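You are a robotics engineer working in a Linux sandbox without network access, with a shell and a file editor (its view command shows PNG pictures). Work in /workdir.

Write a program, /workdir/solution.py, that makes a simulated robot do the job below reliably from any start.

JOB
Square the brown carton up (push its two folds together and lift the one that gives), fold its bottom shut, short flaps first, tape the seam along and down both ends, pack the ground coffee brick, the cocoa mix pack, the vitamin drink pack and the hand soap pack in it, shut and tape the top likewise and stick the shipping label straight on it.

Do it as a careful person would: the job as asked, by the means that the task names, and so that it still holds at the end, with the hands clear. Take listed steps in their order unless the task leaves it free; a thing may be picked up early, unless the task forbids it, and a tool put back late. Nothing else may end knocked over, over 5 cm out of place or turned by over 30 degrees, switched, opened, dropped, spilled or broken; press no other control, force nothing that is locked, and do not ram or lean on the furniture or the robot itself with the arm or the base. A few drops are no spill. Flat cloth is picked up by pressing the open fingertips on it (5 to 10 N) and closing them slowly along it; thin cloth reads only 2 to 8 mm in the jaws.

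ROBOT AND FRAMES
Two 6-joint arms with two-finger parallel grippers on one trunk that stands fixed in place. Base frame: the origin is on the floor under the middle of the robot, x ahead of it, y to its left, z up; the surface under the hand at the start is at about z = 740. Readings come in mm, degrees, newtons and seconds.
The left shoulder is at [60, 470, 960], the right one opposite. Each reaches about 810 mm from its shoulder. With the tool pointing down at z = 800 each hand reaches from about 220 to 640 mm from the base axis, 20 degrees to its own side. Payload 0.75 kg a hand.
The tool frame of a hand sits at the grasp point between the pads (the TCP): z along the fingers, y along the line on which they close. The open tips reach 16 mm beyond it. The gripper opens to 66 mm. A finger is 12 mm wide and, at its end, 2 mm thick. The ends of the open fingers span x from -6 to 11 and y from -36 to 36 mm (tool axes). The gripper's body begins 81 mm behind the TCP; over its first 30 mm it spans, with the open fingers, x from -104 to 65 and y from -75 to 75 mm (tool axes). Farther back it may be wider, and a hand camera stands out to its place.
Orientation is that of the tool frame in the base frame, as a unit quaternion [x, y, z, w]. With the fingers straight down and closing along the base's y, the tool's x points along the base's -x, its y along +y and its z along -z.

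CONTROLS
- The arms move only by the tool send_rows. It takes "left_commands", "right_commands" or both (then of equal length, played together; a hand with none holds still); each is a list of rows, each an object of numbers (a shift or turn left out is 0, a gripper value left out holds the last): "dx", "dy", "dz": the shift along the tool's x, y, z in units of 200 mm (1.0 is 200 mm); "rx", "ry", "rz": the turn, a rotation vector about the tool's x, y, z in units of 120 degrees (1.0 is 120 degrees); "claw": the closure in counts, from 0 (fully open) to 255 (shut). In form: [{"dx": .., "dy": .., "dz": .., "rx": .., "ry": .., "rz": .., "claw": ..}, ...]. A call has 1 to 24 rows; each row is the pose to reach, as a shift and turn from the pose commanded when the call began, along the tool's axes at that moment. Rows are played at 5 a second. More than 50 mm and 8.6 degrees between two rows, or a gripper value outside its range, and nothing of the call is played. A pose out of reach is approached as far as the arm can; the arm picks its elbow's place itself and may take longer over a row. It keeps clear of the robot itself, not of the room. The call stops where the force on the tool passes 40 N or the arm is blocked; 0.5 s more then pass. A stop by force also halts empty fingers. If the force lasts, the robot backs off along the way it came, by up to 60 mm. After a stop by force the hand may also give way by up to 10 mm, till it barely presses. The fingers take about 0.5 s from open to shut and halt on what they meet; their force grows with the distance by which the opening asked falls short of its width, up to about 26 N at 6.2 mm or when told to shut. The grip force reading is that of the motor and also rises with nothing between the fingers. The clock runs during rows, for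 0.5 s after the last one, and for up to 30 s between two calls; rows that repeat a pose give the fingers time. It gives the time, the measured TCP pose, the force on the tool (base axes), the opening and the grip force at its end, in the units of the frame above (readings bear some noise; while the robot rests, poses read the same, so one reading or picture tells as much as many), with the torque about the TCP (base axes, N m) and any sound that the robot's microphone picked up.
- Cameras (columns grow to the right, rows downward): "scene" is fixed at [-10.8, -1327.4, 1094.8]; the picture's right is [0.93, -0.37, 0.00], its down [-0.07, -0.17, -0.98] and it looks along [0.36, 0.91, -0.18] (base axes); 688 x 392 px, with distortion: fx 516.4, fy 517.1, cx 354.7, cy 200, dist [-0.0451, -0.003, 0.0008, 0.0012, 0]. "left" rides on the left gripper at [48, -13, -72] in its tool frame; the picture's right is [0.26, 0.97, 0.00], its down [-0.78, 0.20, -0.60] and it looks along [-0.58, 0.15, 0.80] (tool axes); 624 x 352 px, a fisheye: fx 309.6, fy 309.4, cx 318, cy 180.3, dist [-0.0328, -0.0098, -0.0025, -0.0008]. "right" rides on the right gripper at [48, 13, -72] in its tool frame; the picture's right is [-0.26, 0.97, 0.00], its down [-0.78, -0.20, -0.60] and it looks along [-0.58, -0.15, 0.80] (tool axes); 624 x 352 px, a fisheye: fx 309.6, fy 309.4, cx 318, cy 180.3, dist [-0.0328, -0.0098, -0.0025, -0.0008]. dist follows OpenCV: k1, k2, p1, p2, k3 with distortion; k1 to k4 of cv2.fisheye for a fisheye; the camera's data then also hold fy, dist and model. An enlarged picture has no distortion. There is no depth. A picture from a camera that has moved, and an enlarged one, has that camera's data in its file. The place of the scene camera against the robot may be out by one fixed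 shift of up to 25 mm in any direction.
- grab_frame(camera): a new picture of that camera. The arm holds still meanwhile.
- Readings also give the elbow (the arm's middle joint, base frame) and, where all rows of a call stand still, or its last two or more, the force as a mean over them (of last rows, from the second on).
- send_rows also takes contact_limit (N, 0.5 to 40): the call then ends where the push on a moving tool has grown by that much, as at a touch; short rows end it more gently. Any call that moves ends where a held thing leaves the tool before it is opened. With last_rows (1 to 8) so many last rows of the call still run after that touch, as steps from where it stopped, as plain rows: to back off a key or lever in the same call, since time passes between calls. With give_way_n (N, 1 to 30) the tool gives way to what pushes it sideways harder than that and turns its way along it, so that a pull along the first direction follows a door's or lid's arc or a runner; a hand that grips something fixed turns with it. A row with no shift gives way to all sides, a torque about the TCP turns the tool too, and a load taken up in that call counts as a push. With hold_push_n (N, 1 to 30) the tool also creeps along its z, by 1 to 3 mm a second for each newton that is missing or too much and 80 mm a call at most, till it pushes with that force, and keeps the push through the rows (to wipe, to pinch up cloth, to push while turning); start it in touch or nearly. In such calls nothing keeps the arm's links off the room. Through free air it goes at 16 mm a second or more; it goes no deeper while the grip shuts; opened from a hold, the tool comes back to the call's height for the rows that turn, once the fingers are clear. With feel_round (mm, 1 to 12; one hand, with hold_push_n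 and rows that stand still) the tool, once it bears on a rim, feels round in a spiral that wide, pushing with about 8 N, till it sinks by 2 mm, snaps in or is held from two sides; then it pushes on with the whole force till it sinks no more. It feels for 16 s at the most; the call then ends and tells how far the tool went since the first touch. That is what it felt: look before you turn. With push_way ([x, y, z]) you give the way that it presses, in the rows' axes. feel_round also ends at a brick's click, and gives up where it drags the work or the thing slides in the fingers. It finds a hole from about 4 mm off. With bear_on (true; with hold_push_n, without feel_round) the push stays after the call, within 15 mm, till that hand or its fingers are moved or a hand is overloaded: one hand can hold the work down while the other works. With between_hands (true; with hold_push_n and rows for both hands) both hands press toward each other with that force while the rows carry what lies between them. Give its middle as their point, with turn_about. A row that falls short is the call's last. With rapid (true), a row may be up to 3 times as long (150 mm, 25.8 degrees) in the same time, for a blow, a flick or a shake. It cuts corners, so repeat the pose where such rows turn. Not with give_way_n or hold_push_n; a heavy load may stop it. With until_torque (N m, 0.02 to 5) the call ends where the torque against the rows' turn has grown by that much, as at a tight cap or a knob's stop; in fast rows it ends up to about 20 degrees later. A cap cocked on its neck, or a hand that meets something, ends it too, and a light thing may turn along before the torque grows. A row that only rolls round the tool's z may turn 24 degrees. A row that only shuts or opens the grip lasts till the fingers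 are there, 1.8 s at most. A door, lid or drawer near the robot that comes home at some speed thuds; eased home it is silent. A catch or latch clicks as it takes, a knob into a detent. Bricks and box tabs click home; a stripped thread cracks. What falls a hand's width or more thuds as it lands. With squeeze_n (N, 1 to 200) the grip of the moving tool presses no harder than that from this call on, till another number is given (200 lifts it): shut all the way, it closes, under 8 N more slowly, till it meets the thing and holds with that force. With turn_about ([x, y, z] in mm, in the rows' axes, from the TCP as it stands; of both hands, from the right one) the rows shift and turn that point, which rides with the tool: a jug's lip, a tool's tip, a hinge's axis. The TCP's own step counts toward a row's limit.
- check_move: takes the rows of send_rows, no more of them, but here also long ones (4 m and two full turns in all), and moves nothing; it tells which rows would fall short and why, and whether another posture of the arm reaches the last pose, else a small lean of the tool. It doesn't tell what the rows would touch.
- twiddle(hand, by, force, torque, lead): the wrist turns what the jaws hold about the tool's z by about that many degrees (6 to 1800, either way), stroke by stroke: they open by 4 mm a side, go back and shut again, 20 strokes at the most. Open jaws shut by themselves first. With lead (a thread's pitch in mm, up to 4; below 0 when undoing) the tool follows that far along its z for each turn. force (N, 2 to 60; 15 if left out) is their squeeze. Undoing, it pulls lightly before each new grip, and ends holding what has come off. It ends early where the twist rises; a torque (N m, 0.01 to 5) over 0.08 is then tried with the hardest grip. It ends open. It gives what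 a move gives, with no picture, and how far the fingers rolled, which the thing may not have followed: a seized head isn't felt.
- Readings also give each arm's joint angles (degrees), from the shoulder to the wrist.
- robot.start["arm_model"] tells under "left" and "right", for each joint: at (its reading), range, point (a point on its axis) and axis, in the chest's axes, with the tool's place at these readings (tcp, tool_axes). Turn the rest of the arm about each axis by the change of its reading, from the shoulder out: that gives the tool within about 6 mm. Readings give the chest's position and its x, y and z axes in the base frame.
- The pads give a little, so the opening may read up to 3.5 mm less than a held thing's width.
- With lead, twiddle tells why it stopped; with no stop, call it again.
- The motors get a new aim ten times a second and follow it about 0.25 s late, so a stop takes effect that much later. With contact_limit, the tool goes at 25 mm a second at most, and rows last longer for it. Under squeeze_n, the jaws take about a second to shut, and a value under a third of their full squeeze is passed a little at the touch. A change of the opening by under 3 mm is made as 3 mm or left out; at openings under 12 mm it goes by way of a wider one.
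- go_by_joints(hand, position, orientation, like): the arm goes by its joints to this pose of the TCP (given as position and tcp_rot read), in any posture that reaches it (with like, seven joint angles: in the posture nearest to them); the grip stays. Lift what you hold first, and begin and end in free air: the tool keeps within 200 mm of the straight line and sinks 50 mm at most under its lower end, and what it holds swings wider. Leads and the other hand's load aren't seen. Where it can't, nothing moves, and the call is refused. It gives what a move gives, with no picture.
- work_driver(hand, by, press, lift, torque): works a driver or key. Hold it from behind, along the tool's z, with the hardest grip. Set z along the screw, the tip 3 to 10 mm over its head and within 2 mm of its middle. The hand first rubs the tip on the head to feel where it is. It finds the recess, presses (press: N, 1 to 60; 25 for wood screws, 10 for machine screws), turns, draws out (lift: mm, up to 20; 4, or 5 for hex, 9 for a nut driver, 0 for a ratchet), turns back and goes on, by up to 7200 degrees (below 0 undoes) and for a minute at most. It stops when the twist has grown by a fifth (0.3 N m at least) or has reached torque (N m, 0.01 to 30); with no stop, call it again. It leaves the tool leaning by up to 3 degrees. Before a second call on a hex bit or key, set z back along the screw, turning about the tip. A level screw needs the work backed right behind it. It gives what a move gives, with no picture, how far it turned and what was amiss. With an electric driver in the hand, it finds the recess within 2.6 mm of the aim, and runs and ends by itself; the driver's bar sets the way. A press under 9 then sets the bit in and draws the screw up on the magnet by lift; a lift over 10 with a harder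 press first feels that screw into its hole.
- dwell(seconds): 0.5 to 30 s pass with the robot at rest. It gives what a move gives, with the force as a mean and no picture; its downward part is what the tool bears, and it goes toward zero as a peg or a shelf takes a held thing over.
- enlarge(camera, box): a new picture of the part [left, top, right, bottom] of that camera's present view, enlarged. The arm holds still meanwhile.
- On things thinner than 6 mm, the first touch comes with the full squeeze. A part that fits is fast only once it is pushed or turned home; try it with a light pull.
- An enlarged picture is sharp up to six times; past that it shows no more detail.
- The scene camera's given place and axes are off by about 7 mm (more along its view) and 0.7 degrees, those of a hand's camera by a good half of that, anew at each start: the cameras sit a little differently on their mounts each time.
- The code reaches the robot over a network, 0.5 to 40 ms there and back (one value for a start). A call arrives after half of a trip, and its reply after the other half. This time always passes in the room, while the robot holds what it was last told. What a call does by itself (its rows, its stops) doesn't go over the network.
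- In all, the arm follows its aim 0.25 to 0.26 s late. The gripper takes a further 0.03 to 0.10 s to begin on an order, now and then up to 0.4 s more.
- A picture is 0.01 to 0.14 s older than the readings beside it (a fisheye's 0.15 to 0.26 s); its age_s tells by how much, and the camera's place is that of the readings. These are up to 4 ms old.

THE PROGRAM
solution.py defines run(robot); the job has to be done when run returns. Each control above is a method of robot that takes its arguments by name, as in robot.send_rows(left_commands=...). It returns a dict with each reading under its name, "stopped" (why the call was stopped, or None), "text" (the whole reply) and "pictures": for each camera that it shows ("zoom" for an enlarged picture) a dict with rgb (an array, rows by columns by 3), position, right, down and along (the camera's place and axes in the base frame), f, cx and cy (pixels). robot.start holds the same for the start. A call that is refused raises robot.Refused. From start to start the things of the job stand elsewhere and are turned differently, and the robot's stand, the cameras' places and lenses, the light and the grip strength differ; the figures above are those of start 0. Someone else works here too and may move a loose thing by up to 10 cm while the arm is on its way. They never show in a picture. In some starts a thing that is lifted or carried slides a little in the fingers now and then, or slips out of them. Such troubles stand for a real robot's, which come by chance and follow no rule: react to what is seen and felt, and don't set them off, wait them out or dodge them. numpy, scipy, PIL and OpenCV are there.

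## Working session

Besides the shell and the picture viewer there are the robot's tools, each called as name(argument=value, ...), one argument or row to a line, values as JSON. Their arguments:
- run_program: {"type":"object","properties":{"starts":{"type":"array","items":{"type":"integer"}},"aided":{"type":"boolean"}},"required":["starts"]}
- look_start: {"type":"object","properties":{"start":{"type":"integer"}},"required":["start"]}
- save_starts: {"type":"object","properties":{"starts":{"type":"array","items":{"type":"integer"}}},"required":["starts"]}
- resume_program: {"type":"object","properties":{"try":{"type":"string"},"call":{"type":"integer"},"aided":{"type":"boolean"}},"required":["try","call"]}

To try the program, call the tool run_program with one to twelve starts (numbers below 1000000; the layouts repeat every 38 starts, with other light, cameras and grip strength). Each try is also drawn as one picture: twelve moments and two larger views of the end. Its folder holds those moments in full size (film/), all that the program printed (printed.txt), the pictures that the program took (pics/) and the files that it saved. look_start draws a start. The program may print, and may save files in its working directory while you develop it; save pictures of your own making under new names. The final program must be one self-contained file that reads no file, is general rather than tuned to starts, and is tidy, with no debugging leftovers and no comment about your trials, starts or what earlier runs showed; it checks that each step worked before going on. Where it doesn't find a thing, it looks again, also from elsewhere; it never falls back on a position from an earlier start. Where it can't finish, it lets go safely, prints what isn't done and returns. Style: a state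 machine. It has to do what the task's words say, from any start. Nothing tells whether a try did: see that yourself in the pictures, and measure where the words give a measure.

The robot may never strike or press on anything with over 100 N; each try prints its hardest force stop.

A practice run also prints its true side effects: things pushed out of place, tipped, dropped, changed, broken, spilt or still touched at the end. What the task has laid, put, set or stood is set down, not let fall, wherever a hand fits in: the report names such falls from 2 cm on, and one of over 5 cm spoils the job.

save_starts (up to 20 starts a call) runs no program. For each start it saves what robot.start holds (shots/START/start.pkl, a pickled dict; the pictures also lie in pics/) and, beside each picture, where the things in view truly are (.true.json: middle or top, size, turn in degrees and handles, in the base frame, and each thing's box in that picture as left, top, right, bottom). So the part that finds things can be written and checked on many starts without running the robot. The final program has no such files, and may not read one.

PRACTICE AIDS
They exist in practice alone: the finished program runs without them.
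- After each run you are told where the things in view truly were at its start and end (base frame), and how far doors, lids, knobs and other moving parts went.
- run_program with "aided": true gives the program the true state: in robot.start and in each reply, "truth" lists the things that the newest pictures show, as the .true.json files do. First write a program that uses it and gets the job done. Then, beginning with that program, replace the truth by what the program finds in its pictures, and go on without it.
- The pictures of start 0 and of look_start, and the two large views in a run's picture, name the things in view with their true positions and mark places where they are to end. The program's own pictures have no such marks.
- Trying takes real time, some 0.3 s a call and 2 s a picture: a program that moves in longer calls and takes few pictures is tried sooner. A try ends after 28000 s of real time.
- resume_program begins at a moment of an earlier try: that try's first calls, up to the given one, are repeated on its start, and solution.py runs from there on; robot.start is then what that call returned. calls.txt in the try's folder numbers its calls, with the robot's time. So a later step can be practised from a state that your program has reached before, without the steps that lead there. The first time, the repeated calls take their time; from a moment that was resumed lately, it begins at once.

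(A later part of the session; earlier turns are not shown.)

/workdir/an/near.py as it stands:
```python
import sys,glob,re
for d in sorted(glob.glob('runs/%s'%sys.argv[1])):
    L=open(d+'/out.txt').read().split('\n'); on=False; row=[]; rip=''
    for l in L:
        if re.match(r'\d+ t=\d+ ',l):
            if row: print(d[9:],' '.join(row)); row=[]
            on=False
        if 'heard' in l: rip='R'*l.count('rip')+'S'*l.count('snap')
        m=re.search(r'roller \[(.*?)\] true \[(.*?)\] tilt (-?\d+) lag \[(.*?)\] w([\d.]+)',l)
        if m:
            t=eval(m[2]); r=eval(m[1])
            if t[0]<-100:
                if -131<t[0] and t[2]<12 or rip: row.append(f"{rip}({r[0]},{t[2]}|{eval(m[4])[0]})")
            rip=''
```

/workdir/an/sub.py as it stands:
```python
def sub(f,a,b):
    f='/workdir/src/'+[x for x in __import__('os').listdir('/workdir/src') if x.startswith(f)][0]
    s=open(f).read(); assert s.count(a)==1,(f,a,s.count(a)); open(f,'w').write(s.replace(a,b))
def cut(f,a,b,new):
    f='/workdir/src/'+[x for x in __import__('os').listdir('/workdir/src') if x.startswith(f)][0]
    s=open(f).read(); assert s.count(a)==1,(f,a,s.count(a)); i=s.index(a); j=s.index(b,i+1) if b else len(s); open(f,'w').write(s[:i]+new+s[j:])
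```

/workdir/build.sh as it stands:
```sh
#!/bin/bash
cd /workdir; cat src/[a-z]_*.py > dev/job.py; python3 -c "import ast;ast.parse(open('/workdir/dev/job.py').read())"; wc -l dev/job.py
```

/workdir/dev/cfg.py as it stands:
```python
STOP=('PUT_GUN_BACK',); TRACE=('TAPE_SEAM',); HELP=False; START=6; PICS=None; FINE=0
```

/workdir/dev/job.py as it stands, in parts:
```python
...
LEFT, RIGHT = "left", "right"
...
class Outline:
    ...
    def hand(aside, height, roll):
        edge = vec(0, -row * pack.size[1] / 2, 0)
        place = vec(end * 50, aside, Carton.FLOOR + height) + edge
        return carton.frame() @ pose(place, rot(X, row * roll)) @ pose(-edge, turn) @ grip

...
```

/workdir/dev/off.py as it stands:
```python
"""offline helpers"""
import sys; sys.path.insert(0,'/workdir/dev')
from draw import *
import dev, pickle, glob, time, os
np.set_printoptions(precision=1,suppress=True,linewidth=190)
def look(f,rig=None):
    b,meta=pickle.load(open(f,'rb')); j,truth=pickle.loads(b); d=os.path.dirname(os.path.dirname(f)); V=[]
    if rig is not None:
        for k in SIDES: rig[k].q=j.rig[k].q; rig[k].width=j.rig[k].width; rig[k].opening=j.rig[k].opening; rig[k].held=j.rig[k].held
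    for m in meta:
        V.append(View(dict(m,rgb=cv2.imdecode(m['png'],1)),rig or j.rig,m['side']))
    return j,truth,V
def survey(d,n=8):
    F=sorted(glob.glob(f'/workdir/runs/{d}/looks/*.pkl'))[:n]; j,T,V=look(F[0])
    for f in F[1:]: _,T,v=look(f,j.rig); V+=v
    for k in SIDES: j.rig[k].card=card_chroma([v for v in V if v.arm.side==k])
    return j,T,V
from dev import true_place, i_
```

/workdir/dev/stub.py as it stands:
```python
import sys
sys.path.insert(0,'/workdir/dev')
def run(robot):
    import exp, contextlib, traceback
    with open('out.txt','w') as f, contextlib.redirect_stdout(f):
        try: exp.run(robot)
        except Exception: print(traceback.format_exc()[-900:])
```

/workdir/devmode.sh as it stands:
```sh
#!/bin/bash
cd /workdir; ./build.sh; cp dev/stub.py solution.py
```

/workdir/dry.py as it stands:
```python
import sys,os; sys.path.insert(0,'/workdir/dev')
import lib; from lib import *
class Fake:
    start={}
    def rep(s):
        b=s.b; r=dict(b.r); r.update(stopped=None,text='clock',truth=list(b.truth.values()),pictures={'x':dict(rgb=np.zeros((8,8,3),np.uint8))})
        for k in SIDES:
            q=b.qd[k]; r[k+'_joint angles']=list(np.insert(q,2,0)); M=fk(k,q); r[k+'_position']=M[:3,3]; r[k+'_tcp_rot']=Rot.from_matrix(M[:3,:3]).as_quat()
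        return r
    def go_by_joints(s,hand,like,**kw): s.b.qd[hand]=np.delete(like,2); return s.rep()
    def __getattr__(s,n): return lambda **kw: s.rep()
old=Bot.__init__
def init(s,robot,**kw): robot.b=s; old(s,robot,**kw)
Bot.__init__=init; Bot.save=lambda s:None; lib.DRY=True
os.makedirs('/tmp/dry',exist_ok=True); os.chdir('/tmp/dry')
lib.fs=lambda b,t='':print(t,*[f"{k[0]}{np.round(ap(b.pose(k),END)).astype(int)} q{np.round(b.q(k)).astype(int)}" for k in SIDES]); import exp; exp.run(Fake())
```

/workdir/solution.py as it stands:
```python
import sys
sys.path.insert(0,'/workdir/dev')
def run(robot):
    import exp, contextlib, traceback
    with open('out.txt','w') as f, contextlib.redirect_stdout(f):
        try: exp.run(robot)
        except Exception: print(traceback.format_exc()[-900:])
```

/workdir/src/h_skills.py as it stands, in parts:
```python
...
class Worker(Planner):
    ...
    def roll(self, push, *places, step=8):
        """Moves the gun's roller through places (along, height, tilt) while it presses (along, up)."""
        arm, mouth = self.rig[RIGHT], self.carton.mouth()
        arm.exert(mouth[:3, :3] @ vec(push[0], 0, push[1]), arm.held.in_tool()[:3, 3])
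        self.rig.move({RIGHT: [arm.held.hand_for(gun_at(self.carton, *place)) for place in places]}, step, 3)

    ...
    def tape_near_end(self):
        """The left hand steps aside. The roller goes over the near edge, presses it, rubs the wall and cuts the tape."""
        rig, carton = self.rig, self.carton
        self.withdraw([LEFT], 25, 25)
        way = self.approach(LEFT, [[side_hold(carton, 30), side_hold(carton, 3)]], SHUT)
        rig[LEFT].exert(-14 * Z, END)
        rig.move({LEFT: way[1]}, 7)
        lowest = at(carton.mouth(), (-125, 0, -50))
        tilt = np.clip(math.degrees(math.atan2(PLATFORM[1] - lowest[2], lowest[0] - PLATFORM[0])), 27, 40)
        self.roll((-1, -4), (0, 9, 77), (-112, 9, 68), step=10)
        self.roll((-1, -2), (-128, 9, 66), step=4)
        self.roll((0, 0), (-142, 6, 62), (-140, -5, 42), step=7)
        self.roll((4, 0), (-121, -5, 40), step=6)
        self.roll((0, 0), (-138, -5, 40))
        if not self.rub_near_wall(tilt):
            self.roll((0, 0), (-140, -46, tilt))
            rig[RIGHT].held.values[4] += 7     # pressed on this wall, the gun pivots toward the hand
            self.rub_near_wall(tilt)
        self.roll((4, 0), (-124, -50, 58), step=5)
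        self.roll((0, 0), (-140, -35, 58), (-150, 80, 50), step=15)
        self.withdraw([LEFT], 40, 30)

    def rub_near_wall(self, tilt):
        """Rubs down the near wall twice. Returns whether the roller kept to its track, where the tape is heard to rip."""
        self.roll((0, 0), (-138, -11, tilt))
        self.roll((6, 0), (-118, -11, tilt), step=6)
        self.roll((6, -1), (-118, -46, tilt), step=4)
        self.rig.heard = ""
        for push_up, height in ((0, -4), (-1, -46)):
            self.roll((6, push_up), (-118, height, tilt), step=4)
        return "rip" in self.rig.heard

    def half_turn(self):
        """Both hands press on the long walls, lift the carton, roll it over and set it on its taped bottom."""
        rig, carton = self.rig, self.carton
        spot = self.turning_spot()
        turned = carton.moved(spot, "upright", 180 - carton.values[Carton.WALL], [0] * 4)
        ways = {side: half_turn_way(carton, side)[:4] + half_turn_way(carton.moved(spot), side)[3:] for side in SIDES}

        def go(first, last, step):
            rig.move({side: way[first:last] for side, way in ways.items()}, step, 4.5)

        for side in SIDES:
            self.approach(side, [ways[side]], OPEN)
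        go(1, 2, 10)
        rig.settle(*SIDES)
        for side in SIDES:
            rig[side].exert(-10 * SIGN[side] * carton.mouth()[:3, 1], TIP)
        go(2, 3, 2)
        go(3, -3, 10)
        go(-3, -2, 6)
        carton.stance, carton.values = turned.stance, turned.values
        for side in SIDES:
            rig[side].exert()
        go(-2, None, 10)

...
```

```bash
cd /workdir; cat runs/128_start82/out.txt | grep -v ' l\[' | cut -c1-150 | tail -52
```

```text
  310 roller [122,-33,168] true [129,2,176] tilt 75 lag [-17,-73,134] w21.8 roll 0.5 axis [-8,-21] box [-4,1,0,66]
  311 roller [135,5,37] true [135,41,39] tilt 79 lag [-1,2,6] w21.8 roll 0.5 axis [3,-11] box [-4,1,0,66]
   slide 6 -3
  314 roller [136,3,36] true [136,41,38] tilt 79 lag [-1,2,4] w21.8 roll 2.0 axis [2,-11] box [-4,1,0,66]
  315 roller [134,-1,31] true [133,35,32] tilt 80 lag [0,0,-1] w21.8 roll -0.5 axis [4,-10] box [-4,1,0,66]
   aim -31.0
  318 roller [136,-1,31] true [137,6,31] tilt 80 lag [2,-1,-1] w21.8 roll -0.5 axis [0,-1] box [-4,1,0,66]
   aim -4.0
  321 roller [146,-2,-48] true [145,2,-49] tilt 85 lag [1,-2,0] w21.8 roll 0.5 axis [-1,0] box [-4,1,0,66]
  322 roller [100,-6,-49] true [127,-8,-55] tilt 85 lag [3,-4,0] w23.9 roll -2.0 axis [2,2] box [-4,1,0,66]
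   ! 323 heard: rip, rip
  323 roller [100,-4,-10] true [127,-8,-16] tilt 85 lag [5,-4,-2] w23.9 roll -4.5 axis [4,2] box [-4,1,0,66]
   ! 324 heard: rip
  324 roller [100,-6,-50] true [126,-8,-56] tilt 86 lag [5,-4,-4] w23.9 roll -4.0 axis [4,2] box [-4,1,0,66]
   ! 325 heard: rip
  325 roller [100,-3,-9] true [126,-9,-15] tilt 86 lag [5,-4,-1] w23.9 roll -4.5 axis [4,2] box [-4,1,0,66]
  326 roller [110,3,31] true [110,1,28] tilt 84 lag [-3,2,-4] w21.8 roll -0.5 axis [-1,1] box [-4,1,0,66]
  327 roller [103,0,31] true [104,0,28] tilt 83 lag [2,0,-5] w21.8 roll 1.0 axis [-2,1] box [-4,1,0,66]
  328 roller [106,0,35] true [106,-1,32] tilt 82 lag [1,0,-1] w21.8 roll 0.5 axis [-1,1] box [-4,1,0,66]
   aim 3.0
  331 roller [92,-1,29] true [91,3,26] tilt 82 lag [2,0,-1] w21.8 roll 0.5 axis [-1,0] box [-4,1,0,66]
  332 roller [91,-1,23] true [93,3,20] tilt 81 lag [1,0,-1] w21.8 roll 0.0 axis [0,0] box [-4,1,0,66]
  333 roller [91,-1,16] true [91,3,13] tilt 82 lag [1,0,-2] w21.8 roll 0.5 axis [-1,0] box [-4,1,0,66]
  334 roller [91,1,16] true [90,3,13] tilt 82 lag [0,0,4] w21.8 roll -1.5 axis [1,0] box [-4,1,0,66]
   ! 335 heard: rip
  335 roller [74,-1,13] true [74,1,13] tilt 81 lag [1,-2,3] w21.8 roll -0.5 axis [0,0] box [-4,1,0,66]
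   ! 336 heard: rip
  336 roller [100,0,13] true [98,2,13] tilt 83 lag [0,0,3] w21.8 roll 0.5 axis [-1,0] box [-4,1,0,66]
   ! 337 heard: rip
  337 roller [68,-1,13] true [66,2,13] tilt 82 lag [1,-1,3] w21.8 roll 0.5 axis [-1,0] box [-4,1,0,66]
   ! 341 heard: rip, rip, rip, rip
  341 roller [-117,0,9] true [-117,3,9] tilt 69 lag [-1,-2,1] w21.8 roll 0.0 axis [-1,0] box [-4,-2,0,66]
  342 roller [-132,-1,5] true [-133,3,4] tilt 67 lag [-2,0,-4] w21.8 roll -1.0 axis [0,1] box [-4,-2,0,66]
  343 roller [-138,2,-2] true [-139,6,-2] tilt 42 lag [1,2,3] w21.8 roll 0.0 axis [-1,0] box [-4,-2,0,66]
  344 roller [-117,4,5] true [-123,6,1] tilt 41 lag [0,2,7] w22.1 roll 0.5 axis [-1,0] box [-4,-2,0,66]
  345 roller [-136,3,0] true [-144,3,-4] tilt 42 lag [1,2,3] w22.1 roll 0.5 axis [-2,0] box [-3,-2,0,66]
  346 roller [-136,0,-8] true [-143,0,-14] tilt 29 lag [1,1,2] w22.1 roll 0.5 axis [-2,0] box [-3,-2,0,66]
   ! 347 heard: rip
  347 roller [-110,-2,-4] true [-125,-2,-22] tilt 32 lag [4,1,2] w23.4 roll 1.0 axis [-3,0] box [-3,-1,0,66]
  348 roller [-109,-2,-41] true [-125,-4,-59] tilt 33 lag [7,1,2] w23.4 roll 1.0 axis [-4,0] box [-3,-1,0,66]
  349 roller [-107,-3,3] true [-125,-5,-18] tilt 33 lag [7,1,1] w23.7 roll 3.5 axis [-6,-2] box [-3,-1,0,66]
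  350 roller [-107,-2,-39] true [-126,-6,-60] tilt 33 lag [7,1,2] w23.7 roll 4.0 axis [-6,-2] box [-3,-1,0,66]
  351 roller [-136,2,-40] true [-154,-1,-60] tilt 34 lag [2,2,4] w23.7 roll 4.0 axis [-5,-3] box [-3,-1,0,66]
  352 roller [-136,0,-8] true [-153,17,-28] tilt 34 lag [0,1,1] w23.4 roll 5.5 axis [0,-6] box [-3,-1,0,66]
  353 roller [-107,-2,-4] true [-126,14,-26] tilt 33 lag [6,1,1] w23.7 roll 5.0 axis [0,-5] box [-3,-1,0,66]
  354 roller [-107,-3,-40] true [-125,12,-61] tilt 33 lag [8,1,2] w23.7 roll 5.0 axis [-1,-5] box [-3,-1,0,66]
  355 roller [-106,-1,3] true [-125,12,-19] tilt 33 lag [8,1,1] w23.7 roll 6.0 axis [-2,-6] box [-3,-1,0,66]
  356 roller [-106,-3,-39] true [-123,12,-61] tilt 33 lag [8,1,2] w23.7 roll 6.5 axis [-2,-6] box [-3,-1,0,66]
  357 roller [-108,1,-42] true [-137,15,-54] tilt 64 lag [6,1,3] w23.7 roll 5.0 axis [-2,-4] box [-3,-1,0,66]
   ! 358 heard: snap
  358 roller [-148,0,83] true [-171,15,72] tilt 57 lag [1,0,3] w23.7 roll 5.0 axis [-3,-5] box [-3,-1,0,66]
360 t=626 PUT_GUN_BACK
```

```bash
cd /workdir; sed -i 's/row.append(f.*$/row.append(f"{rip}({t[1]},{t[2]}|{float(m[5])%10:.1f})")/' an/near.py; python3 an/near.py '122_start*' | cut -c1-200; python3 an/near.py '123_start*'
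```

```text
start49 RRR(7,12|1.8) (6,2|1.8) R(4,-10|2.4) R(4,-19|2.8) R(3,-57|3.0) R(4,-15|3.1) R(4,-57|3.1) S(6,-52|3.2)
start49 RR(-2,6|1.8) R(-7,-8|2.4) R(-14,-21|3.2) (-17,-56|3.2) (-21,-18|3.4) (-23,-59|3.4) S(-18,-54|3.4)
start50 RRRR(3,7|1.8) R(3,-6|2.0) (2,-15|2.4) R(-1,-50|2.4) RR(0,-12|2.7) RR(-2,-52|2.7) S(1,-52|2.7)
start50 R(4,9|1.8) (7,4|2.0) R(2,-10|2.4) R(3,-48|2.4) R(0,-11|2.7) RR(3,-51|2.7) S(4,-53|2.7)
start51 RRRR(-2,11|1.9) (-4,-12|2.4) R(-11,-22|2.7) R(-11,-61|3.0) R(-14,-24|3.2) R(-13,-64|3.2) S(-11,-55|3.2)
start51 RRR(0,10|1.9) (2,4|1.9) R(-6,-13|2.7) RRS(-5,-51|2.7) RRS(-5,-14|3.0) RRRS(-6,-52|3.0) S(-5,-52|3.0)
start52 S(-1,14|1.8) R(1,13|1.8) (-1,5|1.9) (0,2|2.4) R(-13,10|1.9) RR(-19,-30|1.8) S(-19,-36|2.1)
start52 RRRR(-3,8|1.9) R(-8,-8|2.4) (-11,-18|3.1) R(-11,-55|3.1) R(-11,-15|3.3) RR(-11,-55|3.3) S(-10,-52|3.3)
start52 RRR(2,10|1.9) R(0,0|1.9) (-2,-16|2.9) R(-4,-53|2.9) (-3,-14|3.1) RRS(-4,-54|3.1) S(2,-53|3.2)
start53 RRR(1,8|1.7) (-2,3|2.0) R(-13,-17|3.1) RR(-15,-55|3.1) (-18,-17|3.4) (-20,-55|3.4) S(-16,-50|3.4)
start53 RRR(2,10|1.7) (3,8|1.7) (3,5|2.0) R(0,-16|3.1) RRS(-2,-53|3.1) RRS(-3,-15|3.1) RRRS(-3,-55|3.4) S(1,-51|3.4)
start54 RRR(1,12|1.8) (0,5|1.8) R(-10,-11|3.0) R(-17,-20|3.2) (-26,-57|3.2) S(-23,-49|3.5)
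start54 RRRR(-3,6|1.8) (-12,-16|3.2) R(-19,-32|4.1) R(-21,-66|4.1) R(-21,-26|4.1) (-24,-67|4.1) S(-17,-57|4.1)
start54 RRR(0,9|1.8) (2,3|2.1) R(-1,-18|3.5) (-4,-56|3.5) RRRSS(-1,-15|3.5) R(-2,-54|3.5) S(-1,-51|3.5)
start55 RRRR(2,8|1.8) R(2,1|2.2) R(-4,-15|2.9) RR(-3,-53|2.9) R(-4,-13|2.9) RR(-4,-53|2.9) S(-2,-53|2.9)
start55 R(9,12|2.6) R(-2,-19|2.9) R(-21,-33|3.7) (-32,-69|4.1) S(-36,-59|4.1)
start56 RRR(1,8|1.8) R(-2,-8|1.8) (-6,-15|2.2) R(-6,-53|2.2) RR(-6,-15|2.6) R(-8,-56|2.6) S(-5,-52|2.6)
start56 RR(-2,1|1.8) R(-1,-8|1.8) (-4,-16|2.6) RRS(-8,-53|2.6) RS(-10,-16|2.9) RRS(-12,-55|2.9) S(-9,-52|2.9)
```

```bash
cd /workdir; python3 - <<'E'
import sys; sys.path.insert(0,'an')
from sub import *
cut('h','        if not self.rub_near_wall(tilt):','        self.roll((4, 0), (-124, -50, 58), step=5)','''        for pivot in (2, 6):    # pressed on this wall, the gun pivots toward the hand
            rig[RIGHT].held.values[4] += pivot
            if self.rub_near_wall(tilt):
                break
            self.roll((0, 0), (-140, -46, tilt))
''')
cut('h','    def rub_near_wall(self, tilt):','    def half_turn(self):','''    def rub_near_wall(self, tilt):
        """Rubs down and up the near wall. The gun gives in the jaws, so after a stroke in which no tape
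        was heard to rip, the next goes deeper. Returns whether it ripped in two strokes."""
        self.roll((0, 0), (-138, -11, tilt))
        self.roll((6, 0), (-118, -11, tilt), step=6)
        deeper, rips = 0, 0
        for stroke, (push_up, height) in enumerate([(-1, -46), (0, -4)] * 2 + [(-1, -46)]):
            self.rig.heard = ""
            self.roll((6, push_up), (deeper - 118, deeper + height, tilt), step=4)
            rips += "rip" in self.rig.heard
            deeper += 6 * ("rip" not in self.rig.heard)
            if stroke == 2 and rips > 1:
                break
        return rips > 1

''')
E
./devmode.sh; grep -n "def tape_near_end" -A40 src/h_skills.py
```

```text
2882 dev/job.py
394:    def tape_near_end(self):
395-        """The left hand steps aside. The roller goes over the near edge, presses it, rubs the wall and cuts the tape."""
396-        rig, carton = self.rig, self.carton
397-        self.withdraw([LEFT], 25, 25)
398-        way = self.approach(LEFT, [[side_hold(carton, 30), side_hold(carton, 3)]], SHUT)
399-        rig[LEFT].exert(-14 * Z, END)
400-        rig.move({LEFT: way[1]}, 7)
401-        lowest = at(carton.mouth(), (-125, 0, -50))
402-        tilt = np.clip(math.degrees(math.atan2(PLATFORM[1] - lowest[2], lowest[0] - PLATFORM[0])), 27, 40)
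403-        self.roll((-1, -4), (0, 9, 77), (-112, 9, 68), step=10)
404-        self.roll((-1, -2), (-128, 9, 66), step=4)
405-        self.roll((0, 0), (-142, 6, 62), (-140, -5, 42), step=7)
406-        self.roll((4, 0), (-121, -5, 40), step=6)
407-        self.roll((0, 0), (-138, -5, 40))
408-        for pivot in (2, 6):    # pressed on this wall, the gun pivots toward the hand
409-            rig[RIGHT].held.values[4] += pivot
410-            if self.rub_near_wall(tilt):
411-                break
412-            self.roll((0, 0), (-140, -46, tilt))
413-        self.roll((4, 0), (-124, -50, 58), step=5)
414-        self.roll((0, 0), (-140, -35, 58), (-150, 80, 50), step=15)
415-        self.withdraw([LEFT], 40, 30)
416-
417-    def rub_near_wall(self, tilt):
418-        """Rubs down and up the near wall. The gun gives in the jaws, so after a stroke in which no tape
419-        was heard to rip, the next goes deeper. Returns whether it ripped in two strokes."""
420-        self.roll((0, 0), (-138, -11, tilt))
421-        self.roll((6, 0), (-118, -11, tilt), step=6)
422-        deeper, rips = 0, 0
423-        for stroke, (push_up, height) in enumerate([(-1, -46), (0, -4)] * 2 + [(-1, -46)]):
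424-            self.rig.heard = ""
425-            self.roll((6, push_up), (deeper - 118, deeper + height, tilt), step=4)
426-            rips += "rip" in self.rig.heard
427-            deeper += 6 * ("rip" not in self.rig.heard)
428-            if stroke == 2 and rips > 1:
429-                break
430-        return rips > 1
431-
432-    def half_turn(self):
433-        """Both hands press on the long walls, lift the carton, roll it over and set it on its taped bottom."""
434-        rig, carton = self.rig, self.carton
```

resume_program(
  try="124_start82",
  call=306,
  aided=true,
)

```text
start 82: the program ran to its end; ended at 619 s after 51 calls; force stops 0; side effects: wj gun is still touched; picture: runs/129_start82/film.png
truly, at the start (base frame, mm): brown carton middle [450.0, -263.0, 742.0], turned -78.0 degrees; ground coffee brick middle [326.0, -60.0, 760.0], turned 19.0 degrees; brown carton inside top [406.0, -272.0, 818.0], turned -78.0 degrees; cocoa mix pack middle [316.0, 46.0, 758.0], turned -158.0 degrees; vitamin drink pack middle [435.0, 65.0, 755.0], turned 141.0 degrees; hand soap pack middle [317.0, 169.0, 755.0], turned 8.0 degrees; shipping label middle [589.0, -33.0, 815.0], turned -122.0 degrees; brown carton left bottom flap middle [359.0, -246.0, 748.0], turned to 0.0 degrees (shut 90.0, open 0.0); brown carton front bottom flap middle [363.0, -281.0, 742.0], turned to 0.0 degrees (shut 90.0, open 0.0); brown carton left wall middle [442.0, -228.0, 748.0], turned to 2.0 degrees (shut 90.0, open 0.0); brown carton left top flap middle [525.0, -211.0, 748.0], turned to 0.0 degrees (shut 90.0, open 0.0); brown carton back bottom flap middle [394.0, -428.0, 751.0], turned to 0.0 degrees (shut 90.0, open 0.0);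 brown carton front top flap middle [536.0, -244.0, 742.0], turned to 0.0 degrees (shut 90.0, open 0.0); brown carton back wall middle [481.0, -409.0, 751.0], turned to 178.0 degrees (shut 90.0, open 0.0); brown carton right bottom flap middle [405.0, -461.0, 744.0], turned to -0.0 degrees (shut 90.0, open 0.0); brown carton right wall middle [488.0, -444.0, 744.0], turned to 2.0 degrees (shut 90.0, open 0.0)
truly, at the end (base frame, mm): brown carton middle [375.0, -3.0, 866.0], turned 167.0 degrees; ground coffee brick middle [489.0, 198.0, 760.0], turned -179.0 degrees; brown carton inside top [359.0, -78.0, 911.0], turned 167.0 degrees; cocoa mix pack middle [412.0, 273.0, 758.0], turned -179.0 degrees; vitamin drink pack middle [291.0, 272.0, 755.0], turned -178.0 degrees; hand soap pack middle [531.0, 272.0, 755.0], turned 1.0 degrees; shipping label middle [589.0, -33.0, 815.0], turned -122.0 degrees; red tape gun middle [155.0, -32.0, 1135.0], turned -9.0 degrees; brown carton right bottom flap middle [283.0, -63.0, 913.0], turned to 90.0 degrees (shut 90.0, open 0.0); brown carton right wall middle [246.0, -53.0, 866.0], turned to 87.4 degrees (shut 90.0, open 0.0); brown carton back bottom flap middle [344.0, -114.0, 917.0], turned to 90.0 degrees (shut 90.0, open 0.0); brown carton front bottom flap middle [367.0, -41.0, 917.0], turned to 90.3 degrees (shut 90.0, open 0.0); brown carton back wall middle [335.0, -152.0, 866.0], turned to 92.6 degrees (shut 90.0, open 0.0); brown carton right top flap middle [246.0, -53.0, 782.0], turned to -0.0 degrees (shut 90.0, open 0.0)
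truly, parts that move: brown carton left bottom flap turns from 90 (shut) to 0 (open) degrees: 0 at the start, 0 to 90 on the way, 90 at the end; brown carton front bottom flap turns from 90 (shut) to 0 (open) degrees: 0 at the start, 0 to 90.3 on the way, 90.3 at the end; brown carton left wall turns from 90 (shut) to 0 (open) degrees: 2 at the start, 2 to 87.4 on the way, 87.4 at the end; brown carton left top flap turns from 90 (shut) to 0 (open) degrees: 0 at the start, 0 to 0 on the way, 0 at the end; brown carton back bottom flap turns from 90 (shut) to 0 (open) degrees: 0 at the start, 0 to 90.3 on the way, 90 at the end; brown carton front top flap turns from 90 (shut) to 0 (open) degrees: 0 at the start, -5.2 to 0 on the way, -1 at the end; brown carton back wall turns from 90 (shut) to 0 (open) degrees: 178 at the start, 92.6 to 178 on the way, 92.6 at the end; brown carton right bottom flap turns from 90 (shut) to 0 (open) degrees: -0 at the start, -0 to 90 on the way, 90 at the end
```

```bash
cd /workdir; cat runs/129_start82/out.txt | grep -v ' l\[' | cut -c1-120 | tail -24
```

```text
  337 roller [98,0,13] true [98,2,12] tilt 82 lag [-2,0,3] w21.8 roll 0.0 axis [0,0] box [-3,1,0,66]
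   ! 338 heard: rip
  338 roller [68,-2,13] true [67,1,13] tilt 81 lag [0,-2,3] w21.8 roll 0.0 axis [0,0] box [-3,1,0,66]
   ! 342 heard: rip, rip, rip
  342 roller [-118,-2,10] true [-119,1,9] tilt 69 lag [-3,-3,1] w21.8 roll 0.0 axis [-1,0] box [-4,-1,0,66]
  343 roller [-133,-2,5] true [-136,3,5] tilt 67 lag [-2,-1,-3] w21.8 roll 1.0 axis [-2,0] box [-3,-1,0,66]
  344 roller [-138,-2,-4] true [-142,1,-5] tilt 42 lag [1,-1,0] w21.8 roll 0.0 axis [-1,0] box [-3,-1,0,66]
   ! 345 heard: rip
  345 roller [-117,3,5] true [-125,1,0] tilt 41 lag [0,1,7] w22.1 roll 0.5 axis [-2,0] box [-3,-1,0,66]
  346 roller [-135,1,-1] true [-143,0,-5] tilt 41 lag [1,0,2] w22.1 roll 0.5 axis [-2,0] box [-3,-1,0,66]
  347 roller [-138,0,-9] true [-145,5,-15] tilt 29 lag [0,0,2] w22.1 roll 0.5 axis [0,-1] box [-3,-1,0,66]
  348 roller [-110,-2,-4] true [-126,-3,-22] tilt 32 lag [4,0,2] w23.4 roll 2.0 axis [-3,-1] box [-3,-1,0,66]
  349 roller [-110,-2,-39] true [-126,-2,-57] tilt 33 lag [5,-1,2] w23.4 roll 3.0 axis [-4,-2] box [-3,-1,0,66]
  350 roller [-105,0,8] true [-126,-5,-15] tilt 34 lag [4,1,2] w23.9 roll 5.0 axis [-7,-3] box [-3,-1,0,66]
   ! 351 heard: rip, rip
  351 roller [-103,-1,-30] true [-126,-8,-54] tilt 36 lag [1,0,3] w24.2 roll 6.5 axis [-8,-4] box [-3,0,0,66]
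   ! 352 heard: rip, rip
  352 roller [-102,0,11] true [-125,-9,-14] tilt 36 lag [2,1,0] w24.4 roll 7.5 axis [-10,-5] box [-3,0,0,66]
   ! 353 heard: rip, rip
  353 roller [-101,-2,-29] true [-126,-12,-55] tilt 37 lag [3,-1,3] w24.4 roll 7.0 axis [-10,-4] box [-3,0,0,66]
   ! 354 heard: snap
  354 roller [-108,-1,-43] true [-138,-7,-54] tilt 64 lag [6,1,3] w24.2 roll 5.5 axis [-7,1] box [-3,0,0,66]
  355 roller [-148,1,82] true [-166,12,71] tilt 56 lag [2,0,2] w23.1 roll 4.0 axis [-2,-4] box [-3,0,0,66]
357 t=619 PUT_GUN_BACK
```

```bash
cd /workdir; python3 - <<'E'
import sys; sys.path.insert(0,'an')
from sub import *
cut('h','        for pivot in (2, 6):    # pressed','        self.roll((4, 0), (-124, -50, 58), step=5)','''        self.rub_near_wall(tilt)
''')
cut('h','    def rub_near_wall(self, tilt):','    def half_turn(self):','''    def rub_near_wall(self, tilt):
        """Rubs down and up the near wall till the tape has been heard to rip in two strokes.

        Pressed on this wall, the gun gives in the jaws and pivots toward the hand. So a silent stroke
        is followed by a deeper one, and a silent round by one that allows for more pivoting.
        """
        rig, deeper = self.rig, 0
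        for pivot in (2, 6):
            rig[RIGHT].held.values[4] += pivot
            self.roll((0, 0), (deeper - 138, deeper - 11, tilt))
            self.roll((6, 0), (deeper - 118, deeper - 11, tilt), step=6)
            rips = []
            for push_up, height in ((-1, -46), (0, -4), (-1, -46), (0, -4), (-1, -46)):
                rig.heard = ""
                self.roll((6, push_up), (deeper - 118, deeper + height, tilt), step=4)
                rips.append("rip" in rig.heard)
                if sum(rips) > 1 and push_up:
                    return
                deeper = min(deeper + 7 * (not rips[-1]), 14)
            self.roll((0, 0), (deeper - 140, deeper - 46, tilt))

''')
E
./devmode.sh; echo "STOP=(); TRACE=('TAPE_SEAM',); HELP=False; START=3; PICS=None; FINE=0" > dev/cfg.py; python3 an/dry.py 2>&1 | tail -5
```

```text
2884 dev/job.py
Still running in the background as job /tmp/bash_jobs.1000/a36da7fe9d5b (pid 20898).
```

```bash
cd /workdir; cat an/dry.py | head -40; ps aux | grep dry.py | head -3
```

```text
"""Whole job offline: ideal arms, perception believes the plan. Reports troubles and tight spots."""
import sys; sys.path.insert(0,'/workdir/dev')
from off import *
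import io, contextlib, traceback
from multiprocessing import Pool
import job; job.handle_marks=lambda v:(25,20)
HAND=skin(hand_boxes(np.eye(4),SHUT),30)
class DryRig(Rig):
    def play(s,tracks,openings=None,**o):
        j=s.job; s.rows+=max(map(len,tracks.values()))+3
        for k,t in tracks.items():
            a=s[k]
            for q in t[::3]+[t[-1]]:
                M=a.tool(q); key=(j.state.name[:12],k[0]); w=s.worst.setdefault(key,[0,99,99])
                w[0]=max(w[0],reach(k,M)); w[1]=min(w[1],joint_margin(q)); w[2]=min(w[2],clearance(at(M,HAND),FURNITURE[1:]+j.leaflet+j.feeder.boxes()[:1],30))
            a.goal_q=t[-1]; a.q=t[-1].copy()
            if openings and k in openings: a.opening=listed(openings[k])[-1]; a.width=a.opening
    def settle(s,*a,**k): s.rows+=6
    def call(s,*a,**k): return {}
class Dry(Job):
    def look(s,*sides): s.rig.rows+=6; return [None]
    def measure(s,*a,**k): return 1
    def locate(s,thing,side):
        home=toward_shoulder(side,thing.middle()); s.gaze(side,thing.landmarks(),[(300 if thing is s.carton else 220)*unit(Z+sl*home) for sl in (.15,.5,.9)]); thing.sure=True
    def inspect(s,*g):
        c=s.carton; home=toward_shoulder(RIGHT,c.mouth()[:3,3])
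        for asides in ((20,35),(-20,-35)): s.gaze(RIGHT,c.landmarks(),[390*unit(Z+sl*rot(Z,a)@home) for a in asides for sl in (.7,.5)]); s.rig.rows+=6
    def look_inside(s): pass
    def aim_gun(s,place): s.roll((0,0),place,step=10)
    def step(s):
        s.seq.append(s.state.name); return Job.step(s)
import job
job.tape_shows=lambda v,p,a: np.full(len(p),bool(getattr(job,'flip',0)%2)) if not setattr(job,'flip',getattr(job,'flip',1)+1) else 0
Arm.grasps=lambda s,t: True
_push=Worker.push_open
def one(f):
    j,T=dev.load_ck(f); j.__class__=Dry; j.rig.__class__=DryRig; j.rig.job=j; j.rig.rows=0; j.rig.worst={}; j.seq=[]; j.visits.clear(); j.choose_spots()
    o=io.StringIO(); t=time.time()
    with contextlib.redirect_stdout(o):
        try: j.run()
```

```bash
kill -- -$(cat /tmp/bash_jobs.1000/a36da7fe9d5b/pid); sleep 1; pkill -f an/dry.py; cd /workdir; cat dev/cfg.py; head -3 solution.py
```

```text
STOP=(); TRACE=('TAPE_SEAM',); HELP=False; START=3; PICS=None; FINE=0
import sys
sys.path.insert(0,'/workdir/dev')
def run(robot):
```

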